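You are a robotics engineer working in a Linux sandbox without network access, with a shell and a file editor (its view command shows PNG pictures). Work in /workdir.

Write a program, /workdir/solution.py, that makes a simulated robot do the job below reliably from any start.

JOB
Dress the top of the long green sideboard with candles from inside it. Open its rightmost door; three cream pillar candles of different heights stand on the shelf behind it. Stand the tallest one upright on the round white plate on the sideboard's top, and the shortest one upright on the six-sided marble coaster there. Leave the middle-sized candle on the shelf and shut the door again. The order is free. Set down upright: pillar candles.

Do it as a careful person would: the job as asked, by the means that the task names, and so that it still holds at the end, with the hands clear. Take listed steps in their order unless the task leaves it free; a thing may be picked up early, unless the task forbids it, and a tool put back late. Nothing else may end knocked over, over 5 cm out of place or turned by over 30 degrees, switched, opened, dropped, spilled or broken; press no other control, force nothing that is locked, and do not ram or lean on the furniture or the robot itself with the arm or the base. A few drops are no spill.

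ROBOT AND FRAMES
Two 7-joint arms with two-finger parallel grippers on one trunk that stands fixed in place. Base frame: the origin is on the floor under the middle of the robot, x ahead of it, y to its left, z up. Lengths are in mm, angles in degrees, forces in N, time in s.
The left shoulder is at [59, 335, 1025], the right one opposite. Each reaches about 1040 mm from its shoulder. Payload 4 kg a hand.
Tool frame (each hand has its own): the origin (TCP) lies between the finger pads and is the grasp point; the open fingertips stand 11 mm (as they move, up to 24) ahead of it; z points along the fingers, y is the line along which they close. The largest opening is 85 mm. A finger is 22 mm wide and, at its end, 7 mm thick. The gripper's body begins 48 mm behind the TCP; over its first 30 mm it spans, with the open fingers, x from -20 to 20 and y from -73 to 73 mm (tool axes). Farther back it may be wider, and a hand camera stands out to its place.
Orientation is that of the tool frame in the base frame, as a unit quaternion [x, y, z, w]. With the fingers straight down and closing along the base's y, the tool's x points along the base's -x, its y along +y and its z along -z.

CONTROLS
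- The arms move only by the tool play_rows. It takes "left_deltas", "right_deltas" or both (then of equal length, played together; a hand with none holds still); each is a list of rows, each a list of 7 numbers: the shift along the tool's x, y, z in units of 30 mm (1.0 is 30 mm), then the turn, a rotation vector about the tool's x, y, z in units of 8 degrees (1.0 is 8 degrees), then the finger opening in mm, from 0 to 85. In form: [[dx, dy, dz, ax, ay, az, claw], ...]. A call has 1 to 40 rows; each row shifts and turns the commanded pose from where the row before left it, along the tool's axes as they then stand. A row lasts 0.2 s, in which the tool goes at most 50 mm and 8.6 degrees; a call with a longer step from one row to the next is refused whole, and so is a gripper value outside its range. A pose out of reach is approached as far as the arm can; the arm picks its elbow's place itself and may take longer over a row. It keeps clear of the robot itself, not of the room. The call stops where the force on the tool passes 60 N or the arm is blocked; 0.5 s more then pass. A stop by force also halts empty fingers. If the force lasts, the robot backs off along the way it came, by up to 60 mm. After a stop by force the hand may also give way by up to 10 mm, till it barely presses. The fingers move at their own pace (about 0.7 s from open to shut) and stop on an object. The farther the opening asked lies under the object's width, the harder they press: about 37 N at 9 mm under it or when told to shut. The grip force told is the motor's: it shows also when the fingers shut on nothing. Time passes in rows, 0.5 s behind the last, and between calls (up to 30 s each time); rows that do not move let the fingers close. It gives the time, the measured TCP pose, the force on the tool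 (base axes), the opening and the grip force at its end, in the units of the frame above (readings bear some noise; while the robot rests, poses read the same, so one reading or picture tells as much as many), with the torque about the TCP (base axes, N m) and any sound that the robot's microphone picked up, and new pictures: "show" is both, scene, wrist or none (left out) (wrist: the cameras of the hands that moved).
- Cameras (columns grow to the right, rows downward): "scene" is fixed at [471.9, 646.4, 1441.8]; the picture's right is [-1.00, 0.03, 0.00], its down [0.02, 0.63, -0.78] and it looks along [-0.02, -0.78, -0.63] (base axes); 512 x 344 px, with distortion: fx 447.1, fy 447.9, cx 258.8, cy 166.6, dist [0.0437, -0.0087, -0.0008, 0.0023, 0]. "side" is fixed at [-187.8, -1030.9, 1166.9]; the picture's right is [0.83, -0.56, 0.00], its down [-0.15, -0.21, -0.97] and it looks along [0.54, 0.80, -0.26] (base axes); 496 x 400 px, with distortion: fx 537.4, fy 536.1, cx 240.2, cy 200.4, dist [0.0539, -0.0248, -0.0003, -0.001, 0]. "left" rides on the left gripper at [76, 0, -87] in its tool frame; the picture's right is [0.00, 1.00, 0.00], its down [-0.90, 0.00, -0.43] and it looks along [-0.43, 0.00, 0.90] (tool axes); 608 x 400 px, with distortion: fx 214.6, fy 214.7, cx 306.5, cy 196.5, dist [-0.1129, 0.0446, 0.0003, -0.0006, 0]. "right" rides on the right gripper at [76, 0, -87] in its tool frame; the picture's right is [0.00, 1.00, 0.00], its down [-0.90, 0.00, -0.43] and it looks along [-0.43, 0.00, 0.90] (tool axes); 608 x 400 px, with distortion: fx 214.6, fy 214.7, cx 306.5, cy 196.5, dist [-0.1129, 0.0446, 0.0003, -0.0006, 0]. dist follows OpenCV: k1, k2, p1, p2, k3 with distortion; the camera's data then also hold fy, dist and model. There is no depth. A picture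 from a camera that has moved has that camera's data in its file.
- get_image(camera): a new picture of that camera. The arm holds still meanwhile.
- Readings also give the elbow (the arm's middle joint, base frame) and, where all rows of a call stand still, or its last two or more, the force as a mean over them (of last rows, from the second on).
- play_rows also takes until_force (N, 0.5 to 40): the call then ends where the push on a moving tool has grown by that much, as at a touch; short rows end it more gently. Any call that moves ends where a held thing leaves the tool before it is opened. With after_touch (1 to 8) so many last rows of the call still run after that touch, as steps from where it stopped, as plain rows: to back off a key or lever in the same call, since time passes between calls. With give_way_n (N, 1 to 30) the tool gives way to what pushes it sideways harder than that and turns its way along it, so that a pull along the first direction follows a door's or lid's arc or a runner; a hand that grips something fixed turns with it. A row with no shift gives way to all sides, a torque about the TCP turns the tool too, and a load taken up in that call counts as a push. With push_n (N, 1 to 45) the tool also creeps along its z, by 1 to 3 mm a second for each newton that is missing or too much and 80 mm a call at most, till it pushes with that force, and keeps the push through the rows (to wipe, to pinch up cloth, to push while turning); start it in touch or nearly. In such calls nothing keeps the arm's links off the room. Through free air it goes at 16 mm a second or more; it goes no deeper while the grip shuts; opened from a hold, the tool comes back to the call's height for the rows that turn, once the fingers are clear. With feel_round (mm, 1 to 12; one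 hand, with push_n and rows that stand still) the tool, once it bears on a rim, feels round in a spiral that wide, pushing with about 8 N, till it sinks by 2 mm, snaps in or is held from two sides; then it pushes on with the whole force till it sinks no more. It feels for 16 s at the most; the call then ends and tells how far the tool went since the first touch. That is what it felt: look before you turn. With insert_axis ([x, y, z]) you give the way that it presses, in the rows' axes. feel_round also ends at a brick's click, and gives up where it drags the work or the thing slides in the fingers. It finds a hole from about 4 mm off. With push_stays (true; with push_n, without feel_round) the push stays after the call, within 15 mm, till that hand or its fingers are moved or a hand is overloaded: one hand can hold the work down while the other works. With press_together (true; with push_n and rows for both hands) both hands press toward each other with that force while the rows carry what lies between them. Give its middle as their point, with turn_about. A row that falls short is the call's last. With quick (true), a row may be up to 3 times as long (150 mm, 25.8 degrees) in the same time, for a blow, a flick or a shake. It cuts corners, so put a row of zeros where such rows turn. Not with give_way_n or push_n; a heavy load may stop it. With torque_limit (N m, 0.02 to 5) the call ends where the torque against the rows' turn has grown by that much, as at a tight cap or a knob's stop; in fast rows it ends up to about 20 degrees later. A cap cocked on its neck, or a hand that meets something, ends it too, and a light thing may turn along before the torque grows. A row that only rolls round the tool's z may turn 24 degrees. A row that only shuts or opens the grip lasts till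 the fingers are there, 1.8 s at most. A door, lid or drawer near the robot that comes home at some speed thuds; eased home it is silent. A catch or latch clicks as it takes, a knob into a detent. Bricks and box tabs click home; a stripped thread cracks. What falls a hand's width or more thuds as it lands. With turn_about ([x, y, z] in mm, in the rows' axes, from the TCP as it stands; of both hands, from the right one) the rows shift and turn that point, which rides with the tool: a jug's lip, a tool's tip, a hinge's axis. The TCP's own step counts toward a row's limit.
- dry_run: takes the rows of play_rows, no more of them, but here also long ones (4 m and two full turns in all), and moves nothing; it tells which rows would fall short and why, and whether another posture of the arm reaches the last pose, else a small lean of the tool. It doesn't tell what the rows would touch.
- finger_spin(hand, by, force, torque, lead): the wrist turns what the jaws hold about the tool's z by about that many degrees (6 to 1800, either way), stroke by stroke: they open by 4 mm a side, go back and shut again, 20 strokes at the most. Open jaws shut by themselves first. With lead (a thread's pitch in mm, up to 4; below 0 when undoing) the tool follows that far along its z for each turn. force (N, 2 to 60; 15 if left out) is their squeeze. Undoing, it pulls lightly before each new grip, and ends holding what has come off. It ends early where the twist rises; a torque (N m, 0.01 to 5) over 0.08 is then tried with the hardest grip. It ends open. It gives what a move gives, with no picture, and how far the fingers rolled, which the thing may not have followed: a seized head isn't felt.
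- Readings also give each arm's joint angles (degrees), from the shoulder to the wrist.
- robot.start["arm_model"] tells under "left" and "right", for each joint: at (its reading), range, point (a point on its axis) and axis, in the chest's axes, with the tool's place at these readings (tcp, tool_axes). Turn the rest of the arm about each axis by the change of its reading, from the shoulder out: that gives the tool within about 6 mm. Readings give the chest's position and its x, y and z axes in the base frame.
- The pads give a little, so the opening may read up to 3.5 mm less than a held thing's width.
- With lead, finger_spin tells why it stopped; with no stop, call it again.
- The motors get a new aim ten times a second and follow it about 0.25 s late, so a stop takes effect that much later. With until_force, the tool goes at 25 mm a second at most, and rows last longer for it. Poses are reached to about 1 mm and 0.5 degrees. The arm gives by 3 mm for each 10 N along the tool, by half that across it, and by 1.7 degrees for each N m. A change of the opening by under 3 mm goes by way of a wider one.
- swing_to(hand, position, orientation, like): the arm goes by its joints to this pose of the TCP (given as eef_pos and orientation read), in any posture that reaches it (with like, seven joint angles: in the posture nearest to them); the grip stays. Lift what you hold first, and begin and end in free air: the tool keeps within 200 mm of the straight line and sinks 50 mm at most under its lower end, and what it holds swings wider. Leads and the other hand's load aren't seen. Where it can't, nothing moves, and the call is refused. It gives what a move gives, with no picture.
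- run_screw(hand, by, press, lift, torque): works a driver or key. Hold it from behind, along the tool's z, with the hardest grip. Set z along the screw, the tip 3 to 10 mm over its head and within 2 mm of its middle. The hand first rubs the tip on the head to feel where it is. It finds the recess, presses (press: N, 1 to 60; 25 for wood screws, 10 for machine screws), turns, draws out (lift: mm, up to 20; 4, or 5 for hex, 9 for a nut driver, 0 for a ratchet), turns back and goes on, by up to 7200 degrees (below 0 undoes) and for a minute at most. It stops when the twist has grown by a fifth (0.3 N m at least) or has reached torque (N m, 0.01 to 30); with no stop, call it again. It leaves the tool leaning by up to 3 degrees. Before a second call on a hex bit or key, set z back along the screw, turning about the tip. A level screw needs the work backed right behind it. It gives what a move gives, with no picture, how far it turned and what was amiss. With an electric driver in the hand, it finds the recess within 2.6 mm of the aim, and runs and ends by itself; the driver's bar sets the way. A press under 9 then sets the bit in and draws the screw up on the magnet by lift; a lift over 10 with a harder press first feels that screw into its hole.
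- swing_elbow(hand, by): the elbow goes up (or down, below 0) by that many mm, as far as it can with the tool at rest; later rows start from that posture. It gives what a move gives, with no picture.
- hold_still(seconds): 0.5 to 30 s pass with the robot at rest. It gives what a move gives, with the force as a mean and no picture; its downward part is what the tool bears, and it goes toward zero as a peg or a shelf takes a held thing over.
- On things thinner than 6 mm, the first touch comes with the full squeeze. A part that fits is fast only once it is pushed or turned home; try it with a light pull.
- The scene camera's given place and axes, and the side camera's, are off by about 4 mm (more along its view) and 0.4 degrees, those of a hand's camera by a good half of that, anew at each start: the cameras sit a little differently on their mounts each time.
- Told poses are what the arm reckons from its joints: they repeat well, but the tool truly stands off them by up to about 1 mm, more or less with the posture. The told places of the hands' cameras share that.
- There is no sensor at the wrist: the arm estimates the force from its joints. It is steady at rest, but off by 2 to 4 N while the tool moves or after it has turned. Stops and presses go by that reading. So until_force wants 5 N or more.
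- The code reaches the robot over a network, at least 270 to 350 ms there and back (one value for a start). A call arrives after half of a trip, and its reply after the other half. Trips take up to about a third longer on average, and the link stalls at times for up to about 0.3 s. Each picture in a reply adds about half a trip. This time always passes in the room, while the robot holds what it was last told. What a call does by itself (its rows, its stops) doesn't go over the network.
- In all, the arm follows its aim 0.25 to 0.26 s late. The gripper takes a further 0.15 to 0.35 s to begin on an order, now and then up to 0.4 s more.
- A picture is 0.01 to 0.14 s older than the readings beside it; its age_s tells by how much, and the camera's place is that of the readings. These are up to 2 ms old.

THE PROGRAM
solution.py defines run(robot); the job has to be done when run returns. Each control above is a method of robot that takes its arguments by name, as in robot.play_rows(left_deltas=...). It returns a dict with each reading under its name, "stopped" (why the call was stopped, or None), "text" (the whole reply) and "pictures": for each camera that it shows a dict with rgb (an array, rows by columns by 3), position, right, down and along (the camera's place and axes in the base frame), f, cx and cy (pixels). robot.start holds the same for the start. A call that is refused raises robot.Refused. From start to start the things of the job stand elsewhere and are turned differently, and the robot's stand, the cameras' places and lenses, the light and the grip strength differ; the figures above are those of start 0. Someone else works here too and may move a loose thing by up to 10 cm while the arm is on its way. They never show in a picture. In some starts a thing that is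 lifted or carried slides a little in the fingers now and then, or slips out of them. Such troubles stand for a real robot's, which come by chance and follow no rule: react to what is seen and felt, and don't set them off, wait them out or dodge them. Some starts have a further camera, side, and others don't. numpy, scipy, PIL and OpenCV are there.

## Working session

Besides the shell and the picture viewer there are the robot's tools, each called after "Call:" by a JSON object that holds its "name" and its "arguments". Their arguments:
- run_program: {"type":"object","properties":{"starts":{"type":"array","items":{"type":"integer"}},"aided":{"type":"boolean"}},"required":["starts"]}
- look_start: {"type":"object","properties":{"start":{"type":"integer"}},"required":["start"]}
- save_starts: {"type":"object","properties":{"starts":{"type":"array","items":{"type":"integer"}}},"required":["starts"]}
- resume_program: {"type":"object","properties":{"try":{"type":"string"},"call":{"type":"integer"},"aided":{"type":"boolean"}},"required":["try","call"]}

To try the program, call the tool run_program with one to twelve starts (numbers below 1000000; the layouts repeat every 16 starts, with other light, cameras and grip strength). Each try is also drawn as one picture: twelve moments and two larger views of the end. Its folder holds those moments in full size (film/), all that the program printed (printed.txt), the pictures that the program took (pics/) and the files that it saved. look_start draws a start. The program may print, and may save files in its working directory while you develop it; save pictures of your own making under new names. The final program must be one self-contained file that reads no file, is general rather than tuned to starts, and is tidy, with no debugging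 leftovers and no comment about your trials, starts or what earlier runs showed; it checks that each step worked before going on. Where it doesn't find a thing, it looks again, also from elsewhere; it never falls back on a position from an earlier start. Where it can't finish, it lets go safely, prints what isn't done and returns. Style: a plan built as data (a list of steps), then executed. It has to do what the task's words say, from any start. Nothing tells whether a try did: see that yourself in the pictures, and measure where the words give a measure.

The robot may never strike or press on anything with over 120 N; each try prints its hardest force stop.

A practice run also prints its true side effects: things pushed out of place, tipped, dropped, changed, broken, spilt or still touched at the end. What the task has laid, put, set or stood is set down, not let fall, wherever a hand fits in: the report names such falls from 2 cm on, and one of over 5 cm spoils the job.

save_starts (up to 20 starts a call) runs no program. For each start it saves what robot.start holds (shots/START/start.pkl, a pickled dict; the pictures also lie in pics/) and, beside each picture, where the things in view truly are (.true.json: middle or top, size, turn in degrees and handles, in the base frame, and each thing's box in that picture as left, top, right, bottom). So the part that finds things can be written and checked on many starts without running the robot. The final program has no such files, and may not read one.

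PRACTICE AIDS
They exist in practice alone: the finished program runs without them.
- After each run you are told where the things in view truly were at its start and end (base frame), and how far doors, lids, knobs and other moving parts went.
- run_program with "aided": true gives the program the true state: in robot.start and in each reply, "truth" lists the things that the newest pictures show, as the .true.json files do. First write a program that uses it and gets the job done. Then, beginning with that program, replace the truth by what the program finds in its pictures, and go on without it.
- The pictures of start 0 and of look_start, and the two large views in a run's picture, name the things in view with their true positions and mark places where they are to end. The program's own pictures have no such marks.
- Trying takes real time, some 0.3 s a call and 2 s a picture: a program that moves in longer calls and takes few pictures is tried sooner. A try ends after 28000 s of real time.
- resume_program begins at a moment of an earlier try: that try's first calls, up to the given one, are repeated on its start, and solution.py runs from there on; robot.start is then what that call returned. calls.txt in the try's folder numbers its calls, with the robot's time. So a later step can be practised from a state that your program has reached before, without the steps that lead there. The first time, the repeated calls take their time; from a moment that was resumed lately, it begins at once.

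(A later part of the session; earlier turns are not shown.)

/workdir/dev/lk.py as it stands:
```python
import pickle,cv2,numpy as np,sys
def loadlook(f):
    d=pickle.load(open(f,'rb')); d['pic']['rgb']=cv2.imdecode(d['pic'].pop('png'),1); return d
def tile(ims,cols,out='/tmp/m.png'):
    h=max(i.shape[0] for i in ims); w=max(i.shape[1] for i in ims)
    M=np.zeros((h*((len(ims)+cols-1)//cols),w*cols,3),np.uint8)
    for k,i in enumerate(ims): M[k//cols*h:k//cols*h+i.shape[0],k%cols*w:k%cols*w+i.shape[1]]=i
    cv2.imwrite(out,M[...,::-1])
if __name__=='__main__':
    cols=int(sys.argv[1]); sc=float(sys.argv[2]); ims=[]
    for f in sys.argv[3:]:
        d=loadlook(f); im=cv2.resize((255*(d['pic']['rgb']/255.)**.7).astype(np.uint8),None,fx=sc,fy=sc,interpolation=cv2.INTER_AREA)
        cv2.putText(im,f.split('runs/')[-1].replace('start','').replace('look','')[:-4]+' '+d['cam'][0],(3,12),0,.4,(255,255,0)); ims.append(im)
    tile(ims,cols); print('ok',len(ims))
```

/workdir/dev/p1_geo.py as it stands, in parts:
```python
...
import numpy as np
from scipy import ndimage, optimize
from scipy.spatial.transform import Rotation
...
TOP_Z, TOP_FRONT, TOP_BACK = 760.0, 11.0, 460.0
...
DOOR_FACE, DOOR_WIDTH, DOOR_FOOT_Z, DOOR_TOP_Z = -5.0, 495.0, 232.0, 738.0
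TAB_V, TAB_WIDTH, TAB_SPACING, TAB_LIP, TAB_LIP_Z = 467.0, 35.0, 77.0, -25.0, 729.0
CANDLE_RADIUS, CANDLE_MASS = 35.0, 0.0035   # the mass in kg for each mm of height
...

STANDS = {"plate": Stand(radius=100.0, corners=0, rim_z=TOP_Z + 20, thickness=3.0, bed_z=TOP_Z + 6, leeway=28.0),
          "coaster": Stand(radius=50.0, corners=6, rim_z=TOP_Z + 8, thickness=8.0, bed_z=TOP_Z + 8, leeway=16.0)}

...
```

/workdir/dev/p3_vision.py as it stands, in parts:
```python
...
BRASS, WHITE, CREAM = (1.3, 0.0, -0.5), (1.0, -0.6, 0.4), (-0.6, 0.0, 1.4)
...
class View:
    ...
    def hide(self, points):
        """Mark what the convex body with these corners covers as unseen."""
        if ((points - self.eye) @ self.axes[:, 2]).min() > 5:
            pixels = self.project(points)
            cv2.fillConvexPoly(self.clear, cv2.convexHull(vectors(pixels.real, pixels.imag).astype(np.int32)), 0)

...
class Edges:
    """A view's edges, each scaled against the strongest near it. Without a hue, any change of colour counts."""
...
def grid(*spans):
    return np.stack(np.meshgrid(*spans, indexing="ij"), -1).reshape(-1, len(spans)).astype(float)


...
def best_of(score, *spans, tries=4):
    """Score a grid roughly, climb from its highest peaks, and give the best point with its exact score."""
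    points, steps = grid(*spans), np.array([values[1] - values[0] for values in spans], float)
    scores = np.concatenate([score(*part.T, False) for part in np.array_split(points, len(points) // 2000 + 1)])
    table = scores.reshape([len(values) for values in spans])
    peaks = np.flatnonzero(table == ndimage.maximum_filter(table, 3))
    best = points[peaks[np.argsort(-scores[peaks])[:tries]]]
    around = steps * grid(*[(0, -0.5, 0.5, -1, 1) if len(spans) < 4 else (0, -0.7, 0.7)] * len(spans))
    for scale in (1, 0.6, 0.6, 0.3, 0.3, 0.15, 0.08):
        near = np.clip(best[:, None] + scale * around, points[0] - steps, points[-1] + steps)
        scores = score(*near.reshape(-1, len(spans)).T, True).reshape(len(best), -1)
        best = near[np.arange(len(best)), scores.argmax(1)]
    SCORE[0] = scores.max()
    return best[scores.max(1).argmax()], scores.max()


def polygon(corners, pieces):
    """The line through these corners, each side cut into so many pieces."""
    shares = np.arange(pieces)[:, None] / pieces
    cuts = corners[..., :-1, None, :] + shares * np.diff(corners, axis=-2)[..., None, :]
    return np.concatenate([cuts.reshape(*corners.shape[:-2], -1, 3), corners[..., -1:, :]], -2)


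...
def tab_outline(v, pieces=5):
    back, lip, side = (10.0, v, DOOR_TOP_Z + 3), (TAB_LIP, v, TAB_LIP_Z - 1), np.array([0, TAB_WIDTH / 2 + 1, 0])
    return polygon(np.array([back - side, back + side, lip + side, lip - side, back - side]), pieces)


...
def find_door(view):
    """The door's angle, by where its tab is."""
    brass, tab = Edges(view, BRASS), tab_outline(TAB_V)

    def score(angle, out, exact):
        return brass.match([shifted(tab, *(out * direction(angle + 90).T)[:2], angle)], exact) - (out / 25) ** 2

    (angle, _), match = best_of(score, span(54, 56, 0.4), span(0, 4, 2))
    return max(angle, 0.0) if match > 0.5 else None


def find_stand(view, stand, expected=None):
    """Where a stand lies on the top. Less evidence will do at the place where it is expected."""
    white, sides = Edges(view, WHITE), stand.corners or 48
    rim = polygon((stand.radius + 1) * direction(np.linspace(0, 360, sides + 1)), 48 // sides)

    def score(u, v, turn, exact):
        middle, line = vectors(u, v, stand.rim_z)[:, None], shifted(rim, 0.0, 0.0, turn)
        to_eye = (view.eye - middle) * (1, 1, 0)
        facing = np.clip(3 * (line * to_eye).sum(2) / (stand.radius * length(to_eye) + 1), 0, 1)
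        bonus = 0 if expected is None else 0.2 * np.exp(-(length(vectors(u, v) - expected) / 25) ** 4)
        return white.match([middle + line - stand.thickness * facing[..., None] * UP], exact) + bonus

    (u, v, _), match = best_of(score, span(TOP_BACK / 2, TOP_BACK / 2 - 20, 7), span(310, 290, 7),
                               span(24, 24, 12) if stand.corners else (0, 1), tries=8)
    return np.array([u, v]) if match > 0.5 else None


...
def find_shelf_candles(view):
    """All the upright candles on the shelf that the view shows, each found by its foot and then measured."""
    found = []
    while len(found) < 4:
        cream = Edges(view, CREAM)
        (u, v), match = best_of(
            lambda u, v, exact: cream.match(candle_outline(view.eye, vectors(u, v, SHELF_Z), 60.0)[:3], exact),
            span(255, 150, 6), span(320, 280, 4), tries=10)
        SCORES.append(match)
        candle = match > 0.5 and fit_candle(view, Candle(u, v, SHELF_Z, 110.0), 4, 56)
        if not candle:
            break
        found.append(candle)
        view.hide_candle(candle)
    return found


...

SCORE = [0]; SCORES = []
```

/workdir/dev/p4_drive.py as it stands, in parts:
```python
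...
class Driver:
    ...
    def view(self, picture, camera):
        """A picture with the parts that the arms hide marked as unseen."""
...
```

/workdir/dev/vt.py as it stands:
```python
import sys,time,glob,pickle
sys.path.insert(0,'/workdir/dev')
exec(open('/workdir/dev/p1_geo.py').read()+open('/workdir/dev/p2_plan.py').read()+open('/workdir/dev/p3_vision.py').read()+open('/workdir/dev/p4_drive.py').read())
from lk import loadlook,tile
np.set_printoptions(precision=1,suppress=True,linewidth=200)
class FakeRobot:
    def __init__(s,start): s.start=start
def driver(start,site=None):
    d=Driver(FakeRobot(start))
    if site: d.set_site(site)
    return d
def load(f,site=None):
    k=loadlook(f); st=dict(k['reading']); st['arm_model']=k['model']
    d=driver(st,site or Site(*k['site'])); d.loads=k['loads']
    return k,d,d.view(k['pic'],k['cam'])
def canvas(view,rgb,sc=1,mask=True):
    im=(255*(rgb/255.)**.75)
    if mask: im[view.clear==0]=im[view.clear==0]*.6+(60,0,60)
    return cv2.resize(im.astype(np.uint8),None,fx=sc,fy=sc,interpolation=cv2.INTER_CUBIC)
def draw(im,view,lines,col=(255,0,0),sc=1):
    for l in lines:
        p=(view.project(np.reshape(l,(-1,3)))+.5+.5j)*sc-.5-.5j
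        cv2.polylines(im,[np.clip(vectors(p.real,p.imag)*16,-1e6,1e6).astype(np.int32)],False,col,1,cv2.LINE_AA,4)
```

```bash
cd /workdir; cat runs/009_start6/log.txt | sed -e 's/ q \[.*\]//' | cut -c1-130 | head -130; cat runs/009_start6/printed.txt | head
```

```text
1 t=3.1 swing<take_post<search dq=1 r [-53.2 477.9 899.6]  F [1 1 -1] gap 85.2  
2 look 1 right search<find_sideboard
3 t=9.1 swing<take_post<search dq=1 r [-20.1 389.9 920.2]  F [-0 -0 0] gap 85.2  
4 t=14.2 swing<take_post<search dq=1 r [-0.1 281.5 953.8]  F [-2 -2 0] gap 85.2  
5 look 2 right search<find_stands
6 t=16.8 set_gap<start_route<lead_door r [-0.0 281.4 954.0]  F [-2 -1 0] gap 62.4  
7 t=19.0 swing<start_route<lead_door dq=1 r [-58.3 467.0 807.4]  F [-2 -1 1] gap 62.4  
ROUTE right margin=16 cost=3 gap=62 pitch=66 roll=0 seed=5 worth=13 angle=90 end [-48 75 -71 67 48 92 122] cpu 2
8 look 3 right search<see_door<lead_door
9 t=21.8 lead_door<open_door r [-38.0 466.4 761.5] e=0.7 F [-2 -1 0] gap 62.4  
10 t=25.0 lead_door<open_door r [-27.8 467.3 739.1] e=0.5 F [-0 -0 -0] gap 62.4  
11 t=27.2 set_gap<lead_door<open_door r [-27.8 467.2 739.1] e=0.4 F [-1 -1 0] gap 33.6  
12 t=30.6 follow_arc<lead_door<open_door r [-116.9 453.2 738.9] e=0.3 F [1 -0 -0] gap 33.6  
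13 t=33.3 follow_arc<lead_door<open_door r [-201.0 422.8 738.8] e=0.5 F [-1 3 -1] gap 33.6  
14 t=36.0 follow_arc<lead_door<open_door r [-278.5 376.5 738.6] e=0.6 F [1 1 0] gap 33.6  
15 t=38.6 follow_arc<lead_door<open_door r [-345.1 316.6 738.7] e=0.4 F [0 -0 -1] gap 33.6  
16 t=41.4 follow_arc<lead_door<open_door r [-398.2 245.5 738.5] e=0.9 F [1 0 -1] gap 33.6  
17 t=44.0 follow_arc<lead_door<open_door r [-437.9 164.7 738.5] e=0.7 F [4 -1 -1] gap 33.6  
18 t=46.7 follow_arc<lead_door<open_door r [-461.4 77.6 738.7] e=0.4 F [2 0 1] gap 33.6  
19 t=49.6 follow_arc<lead_door<open_door r [-467.3 -27.6 738.6] e=1.0 F [2 1 0] gap 33.6  
20 t=51.1 set_gap<lead_door<open_door r [-467.0 -28.3 738.8] e=0.5 F [2 0 0] gap 62.4  
21 t=53.7 lead_door<open_door r [-467.4 -58.4 807.9] e=0.7 F [1 1 -0] gap 62.4  
22 look 4 right search<see_door<lead_door
23 t=57.8 swing<take_post<search dq=1 l [-303.7 559.1 789.5]  F [-0 -0 1] gap 85.2  
24 t=62.5 swing<take_post<search dq=1 l [-8.9 322.0 579.8]  F [-0 1 1] gap 85.2  
25 look 5 left search<find_candles
26 t=67.7 set_gap<take_post<watch r [-467.8 -58.3 807.4] e=0.8 F [1 -0 0] gap 85.2  
27 t=74.6 swing<take_post<watch dq=3 r [-335.8 -25.4 920.0]  F [-1 0 -0] gap 85.2  
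28 t=81.5 swing<take_post<watch dq=4 r [-218.7 16.2 1059.8]  F [-1 -0 0] gap 85.2  
29 t=84.7 swing<start_route<start_errand dq=1 l [-34.6 326.3 498.2]  F [1 1 2] gap 85.2  
30 t=87.8 swing<start_route<start_errand dq=2 l [-61.9 195.4 570.6]  F [0 -1 0] gap 85.2  
ROUTE left margin=22 cost=3 gap=85 heading=-30 pitch=14 roll=0 under=60 ahead=0 rise=80 tier=1 seed=8 reach=125 aside=0 veer=0 bac
31 look 6 left close_in<fetch
32 t=90.7 close_in<fetch l [-18.1 195.9 564.7] e=0.7 F [-1 -0 1] gap 85.2  
33 look 7 left close_in<fetch
34 t=93.6 close_in<fetch l [25.6 196.3 559.2] e=1.3 F [0 -0 1] gap 85.2  
35 look 8 left close_in<fetch
36 t=96.4 close_in<fetch l [68.9 195.9 553.7] e=1.4 F [-1 -0 1] gap 85.2  
37 look 9 left close_in<fetch
38 t=99.2 close_in<fetch l [103.0 176.6 554.3] e=1.3 F [-1 0 2] gap 85.2  
39 look 10 left close_in<fetch tall -tcp[74 -44 -9] tilt0 z475
40 t=102.0 close_in<fetch l [133.1 159.5 554.3] e=1.7 F [-0 1 1] gap 85.2  
41 look 11 left close_in<fetch tall -tcp[44 -27 -9] tilt0 z475
42 t=105.2 close_in<fetch l [177.0 134.0 554.2] e=1.3 F [1 -1 0] gap 85.2  
43 t=106.8 set_gap<lift<fetch l [176.4 133.6 554.6] e=0.8 F [0 -1 1] gap 69.6  
44 t=108.9 lift<fetch l [176.7 133.3 567.5] e=1.5 F [1 -0 -3] gap 69.6  
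45 look 12 left check_grip<lift<fetch tall -tcp[1 -0 -10] tilt0 z488
46 t=111.5 fetch l [141.6 154.0 567.3] e=1.7 F [-1 0 -3] gap 69.6  
47 t=115.0 fetch l [-63.0 93.6 567.3] e=1.7 F [-0 1 -4] gap 69.6  
48 t=119.5 fetch l [-61.4 94.1 903.6] e=1.6 F [0 1 -4] gap 69.6  
49 look 13 left check_grip<hover<fetch tall -tcp[1 -1 -10] tilt0 z824
50 look 14 right search<see_stand<hover tall -tcp[1 -1 -10] tilt0 z824
51 t=124.2 hover<fetch l [87.7 195.2 902.1] e=3.4 F [-0 1 -3] gap 69.6  
52 look 15 left check_grip<hover<fetch tall -tcp[1 -1 -9] tilt0 z823
53 look 16 right search<see_stand<hover tall -tcp[1 -1 -9] tilt0 z823
54 t=127.3 hover<fetch l [87.3 194.5 886.8] e=2.7 F [0 0 -2] gap 69.6  
55 t=132.4 set_down<fetch l [87.3 194.0 845.7] e=14.6 F [-0 -0 -4] gap 69.6 stopped in row 21 (left hand): the force on the tool c
56 t=134.1 set_gap<set_down<fetch l [87.3 194.0 845.9]  F [0 -0 -1] gap 85.2  
57 t=137.4 fetch l [-7.8 249.4 859.4] e=0.7 F [1 0 -2] gap 85.2  
58 look 17 left search<is_placed<fetch MOVED tall pillar candle [88 194 893]->[88 193 836] tilt0
59 look 18 left search<see_stand<is_placed
60 t=147.6 swing<take_post<watch dq=2 l [97.5 309.9 930.2]  F [0 1 -2] gap 85.2  
61 t=152.8 swing<take_post<watch dq=1 l [75.4 302.9 968.7]  F [1 1 -3] gap 85.2  
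62 t=155.8 swing<start_route<start_errand dq=2 r [-148.4 303.8 784.8]  F [-1 1 1] gap 85.2  
63 t=162.8 swing<start_route<start_errand dq=1 r [-62.2 414.9 523.0]  F [-0 0 -2] gap 85.2  
ROUTE right margin=14 cost=5 gap=85 heading=10 pitch=22 roll=0 under=42 ahead=0 rise=33 tier=1 seed=8 reach=125 aside=0 veer=0 bac
64 look 19 right close_in<fetch
65 t=165.9 close_in<fetch r [-10.7 414.2 515.3] e=0.7 F [-0 -0 -1] gap 85.2  
66 look 20 right close_in<fetch
67 t=168.9 close_in<fetch r [40.8 415.0 508.1] e=1.0 F [1 0 -1] gap 85.2  
68 look 21 right close_in<fetch
69 t=171.8 close_in<fetch r [80.1 421.5 507.9] e=0.9 F [-1 -0 -0] gap 85.2  
70 look 22 right close_in<fetch short-tcp[85 15 4] tilt0 z475
71 t=174.8 close_in<fetch r [115.2 427.9 508.1] e=0.4 F [0 0 -2] gap 85.2  
72 look 23 right close_in<fetch short-tcp[50 8 4] tilt0 z475
73 t=177.8 close_in<fetch r [163.8 436.1 508.3] e=1.0 F [-1 -1 -2] gap 85.2  
74 t=179.3 set_gap<lift<fetch r [163.7 436.4 508.6] e=1.2 F [-2 -0 -1] gap 69.6  
75 t=181.3 lift<fetch r [163.9 436.3 521.0] e=1.3 F [-1 -0 -4] gap 69.6  
76 look 24 right check_grip<lift<fetch short-tcp[1 0 4] tilt0 z488
77 t=184.0 fetch r [124.9 429.3 522.7] e=0.5 F [-0 1 -4] gap 69.6  
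78 t=187.3 fetch r [-63.1 369.0 522.1] e=1.2 F [1 1 -4] gap 69.6  
79 t=191.7 fetch r [-63.1 368.8 858.3] e=1.3 F [-0 0 -5] gap 69.6  
80 look 25 right check_grip<hover<fetch short-tcp[2 -1 4] tilt0 z824
81 look 26 left search<see_stand<hover short-tcp[2 -1 4] tilt0 z825
82 t=198.8 hover<fetch r [271.9 422.4 857.6] e=1.7 F [-0 1 -3] gap 69.6  
83 look 27 right check_grip<hover<fetch short-tcp[2 -0 3] tilt0 z823
84 look 28 left search<see_stand<hover short-tcp[2 -0 3] tilt0 z823
85 t=201.3 hover<fetch r [269.1 422.6 831.4] e=13.1 F [-0 1 -4] gap 69.6  
FAILURE the right hand ended 13 mm from its goal (out of reach)
86 t=203.9 turn_back<fetch r [265.2 422.5 818.9] e=40.5 F [-1 1 -3] gap 69.6 stopped in row 6 (right hand): the arm was blocked; t
FAILURE the right hand ended 41 mm from its goal (stopped in row 6 (right hand): the arm was blocked; the commanded pose is now th
END cpu 11
Not done: stand the shortest candle on the coaster (the right hand ended 41 mm from its goal (stopped in row 6 (right hand): the arm was blocked; the commanded pose is now the measured one)).
Not done: shut the door.
Not done: take the hands clear.
```

```bash
cd /workdir/dev; python3 ev.py 009 | cut -c1-700
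```

```text
009_0 R(r m22 h-15 p14 r0 u60 g85) | 59:MOVED tall [90 145 895]->[91 146 836] tilt0 | R(l m22 h20 p30 r0 u42 g85) | 83:slide short 18 6 -14 t1 z807 | 92:MOVED short [116 330 863]->[116 329 805] tilt0 | END cpu 18
009_1 R(l m21 h-25 p22 r0 u75 g85) | 57:MOVED tall [187 75 895]->[188 76 836] tilt0 | R(l m20 h10 p30 r0 u42 g85) | 92:MOVED short [143 432 862]->[143 432 805] tilt0 | END cpu 11
009_5 R(l m22 h-20 p14 r0 u60 g85) | 55:MOVED tall [109 99 893]->[110 98 836] tilt0 | R(l m20 h-15 p26 r0 u30 g85) | 88:MOVED short [62 300 864]->[63 301 805] tilt0 | END cpu 16
009_6 R(l m22 h-30 p14 r0 u60 g85) | 58:MOVED tall [88 194 893]->[88 193 836] tilt0 | R(r m14 h10 p22 r0 u42 g85) | FAILURE the right hand ended 13 mm from its goal (out of reach) | 86:turn_back<fetch stopped in row 6 (right hand): the arm was blocked; the commanded pose is now the measured one stops so far: 1 | stopped in row 6  | FAILURE the right hand ended 41 mm from its goal (stopped in row 6 (right hand): the arm was blocked; the comm | END cpu 11
009_8 R(l m22 h-40 p14 r0 u60 g85) | 49:slide tall 1 -0 -14 t0 z821 | 58:MOVED tall [93 83 895]->[93 82 836] tilt0 | R(r m22 h25 p30 r0 u42 g85) | 90:MOVED short [117 307 863]->[117 305 805] tilt0 | END cpu 19
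009_10 R(r m22 h-30 p22 r0 u75 g85) | 38:MOVED tall [186 113 545]->[247 187 545] tilt0 | FAILURE the tallest candle is not where it was | ROUTE none of 0 | R(r m14 h-10 p10 r180 u20 g85) | FAILURE the right hand ended 8 mm from its goal (out of reach) | 79:MOVED tall [247 188 559]->[200 199 545] tilt0 | ROUTE none of 0 | R(r m12 h-10 p14 r180 u20 g85) | 102:MOVED tall [201 199 558]->[138 130 545] tilt0 | R(r m22 h-35 p14 r0 u60 g85) | 122:slide tall -1 1 -20 t1 z815 | 131:MOVED tall [97 106 894]->[98 105 836] tilt0 | R(l m22 h5 p30 r0 u42 g85) | 165:MOVED short [224 414 861]->[224 414 805] tilt0 | END cpu 19
009_11 R(r m22 h-15 p14 r0 u60 g85) | 55:MOVED tall [192 76 893]->[193 76 836] tilt0
009_12 R(l m22 h-25 p14 r0 u60 g85) | 49:slide tall 1 0 -15 t1 z819 | 55:MOVED tall [136 91 890]->[138 91 836] tilt0 | R(r m16 h-10 p26 r0 u42 g85) | 84:slide short 3 -0 -0 t1 z822 | 90:MOVED short [51 348 860]->[52 348 805] tilt0
009_18 R(r m22 h-15 p22 r0 u75 g85) | 60:MOVED tall [107 99 893]->[108 99 836] tilt0 | R(l m22 h15 p30 r0 u42 g85) | 95:MOVED short [212 472 863]->[212 472 805] tilt0 | END cpu 11
009_19 R(r m22 h-30 p14 r0 u60 g85) | 52:slide tall -0 0 -17 t2 z817 | 58:MOVED tall [108 102 889]->[110 100 836] tilt0 | R(l m22 h10 p30 r0 u42 g85) | 86:slide short 5 3 -4 t3 z817 | 93:MOVED short [114 280 857]->[115 280 805] tilt0 | END cpu 14
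009_20 R(l m22 h0 p22 r0 u75 g85) | 55:MOVED tall [107 98 897]->[107 98 836] tilt0 | R(r m20 h-10 p26 r0 u42 g85) | 92:MOVED short [78 333 863]->[80 333 805] tilt0 | END cpu 25
009_23 R(r m22 h-15 p14 r0 u60 g85) | 57:MOVED tall [122 91 895]->[123 91 836] tilt0 | R(l m22 h-5 p30 r0 u42 g85) | 73:MOVED short [190 382 512]->[251 350 512] tilt0 | FAILURE the shortest candle is not where it was | ROUTE none of 0 | ROUTE none of 0 | ROUTE none of 0 | ROUTE none of 0 | FAILURE neither arm has a clear way for the shortest candle | END cpu 20
```

```bash
cd /workdir/dev; python3 - <<'EOF'
import re
def sub(f, a, b, n=1):
    s=open(f).read(); assert s.count(a)>=1, (f,a); open(f,'w').write(s.replace(a,b) if n==0 else s.replace(a,b,n))
sub('p1_geo.py','from scipy import ndimage, optimize','from scipy import ndimage')
sub('p1_geo.py','TAB_V, TAB_WIDTH, TAB_SPACING, TAB_LIP, TAB_LIP_Z = 467.0, 35.0, 77.0, -25.0, 729.0','TAB_V, TAB_WIDTH, TAB_SPACING, TAB_LIP, TAB_LIP_Z = 467.0, 36.0, 77.0, -25.0, 729.0')
sub('p1_geo.py','rim_z=TOP_Z + 20, thickness=3.0','rim_z=TOP_Z + 21, thickness=3.0')
sub('p1_geo.py','rim_z=TOP_Z + 8, thickness=8.0','rim_z=TOP_Z + 8, thickness=4.0')
sub('p3_vision.py','back, lip, side = (10.0, v, DOOR_TOP_Z + 3), (TAB_LIP, v, TAB_LIP_Z - 1), np.array([0, TAB_WIDTH / 2 + 1, 0])','back, lip, side = (10.0, v, DOOR_TOP_Z + 2), (TAB_LIP, v, TAB_LIP_Z), np.array([0, TAB_WIDTH / 2, 0])')
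sub('p3_vision.py','''    brass, tab = Edges(view, BRASS), tab_outline(TAB_V)
''','''    view.hide(grid((TOP_FRONT, 70), (400, 600), (TOP_Z,)))
    brass, tab = Edges(view, BRASS), tab_outline(TAB_V)
''')
sub('p3_vision.py','return max(angle, 0.0) if match > 0.5 else None','return max(angle, 0.0) if match > 0.45 else None')
sub('p3_vision.py','polygon((stand.radius + 1) * direction','polygon(stand.radius * direction')
# dev hooks move to the test harness
sub('p3_vision.py','    SCORE[0] = scores.max()\n','')
sub('p3_vision.py','        SCORES.append(match)\n','')
sub('p3_vision.py','\n\nSCORE = [0]; SCORES = []','')
sub('vt.py',"from lk import","""SCORE=[0]; SCORES=[]; _best_of=best_of
def best_of(*a,**k):
    r=_best_of(*a,**k); SCORE[0]=r[1]
    if k.get('tries')==10: SCORES.append(r[1])
    return r
from lk import""")
EOF
tail -c 200 p3_vision.py; export OMP_NUM_THREADS=1 OPENBLAS_NUM_THREADS=1; time python3 t_vis.py '00[89]*' find_sideboard see_door find_stands see_stand
```

```text
"] + 4, 16, 2),
                                           span(grip["pitch"], 9, 3), span(0, 4, 2), tries=8)
    return {**grip, "rise": rise, "ahead": ahead, "pitch": pitch} if fit > 0.3 else None

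== coaster: 16/16 score 0.72/0.82/0.86 mean [ 0.2 -0.5] sd [1.5 2.2] t 0.7
== coaster-hover: 25/28 score 0.85/0.96/1.05 mean [-1.4  0.8] sd [2.3 2.5] t 0.5
    009_start19/look27 0.36 None 
    009_start19/look29 0.34 None 
    009_start20/look26 0.45 None 
== coaster-placed: 13/13 score 0.75/0.86/0.90 mean [-0.8  1. ] sd [1.4 1.6] t 0.5
== door: 58/58 score 0.63/0.78/0.87 mean [0.] sd [0.2] t 0.1
== plate: 16/16 score 0.69/0.81/0.87 mean [-0.5 -0.7] sd [2.  3.1] t 0.3
    009_start19/look02 0.72 [-3.3 -6.8] 
== plate-hover: 32/32 score 0.51/1.00/1.07 mean [-0.6 -0. ] sd [3.  2.7] t 0.3
    009_start12/look13 1.03 [7.5 2. ] 
    009_start12/look15 0.96 [7.5 1.4] 
    008_start15/look14 1.05 [-6.3 -2.2] 
    ... 4
== plate-placed: 16/16 score 0.57/0.81/0.93 mean [1.1 0.5] sd [1.9 1.3] t 0.3
== site: 16/16 score 0.71/0.76/0.79 mean [ 0.6 -0.3 -0.1] sd [1.4 2.3 0.2] t 0.2
real	0m30.621s
user	0m55.051s
sys	0m2.227s
```

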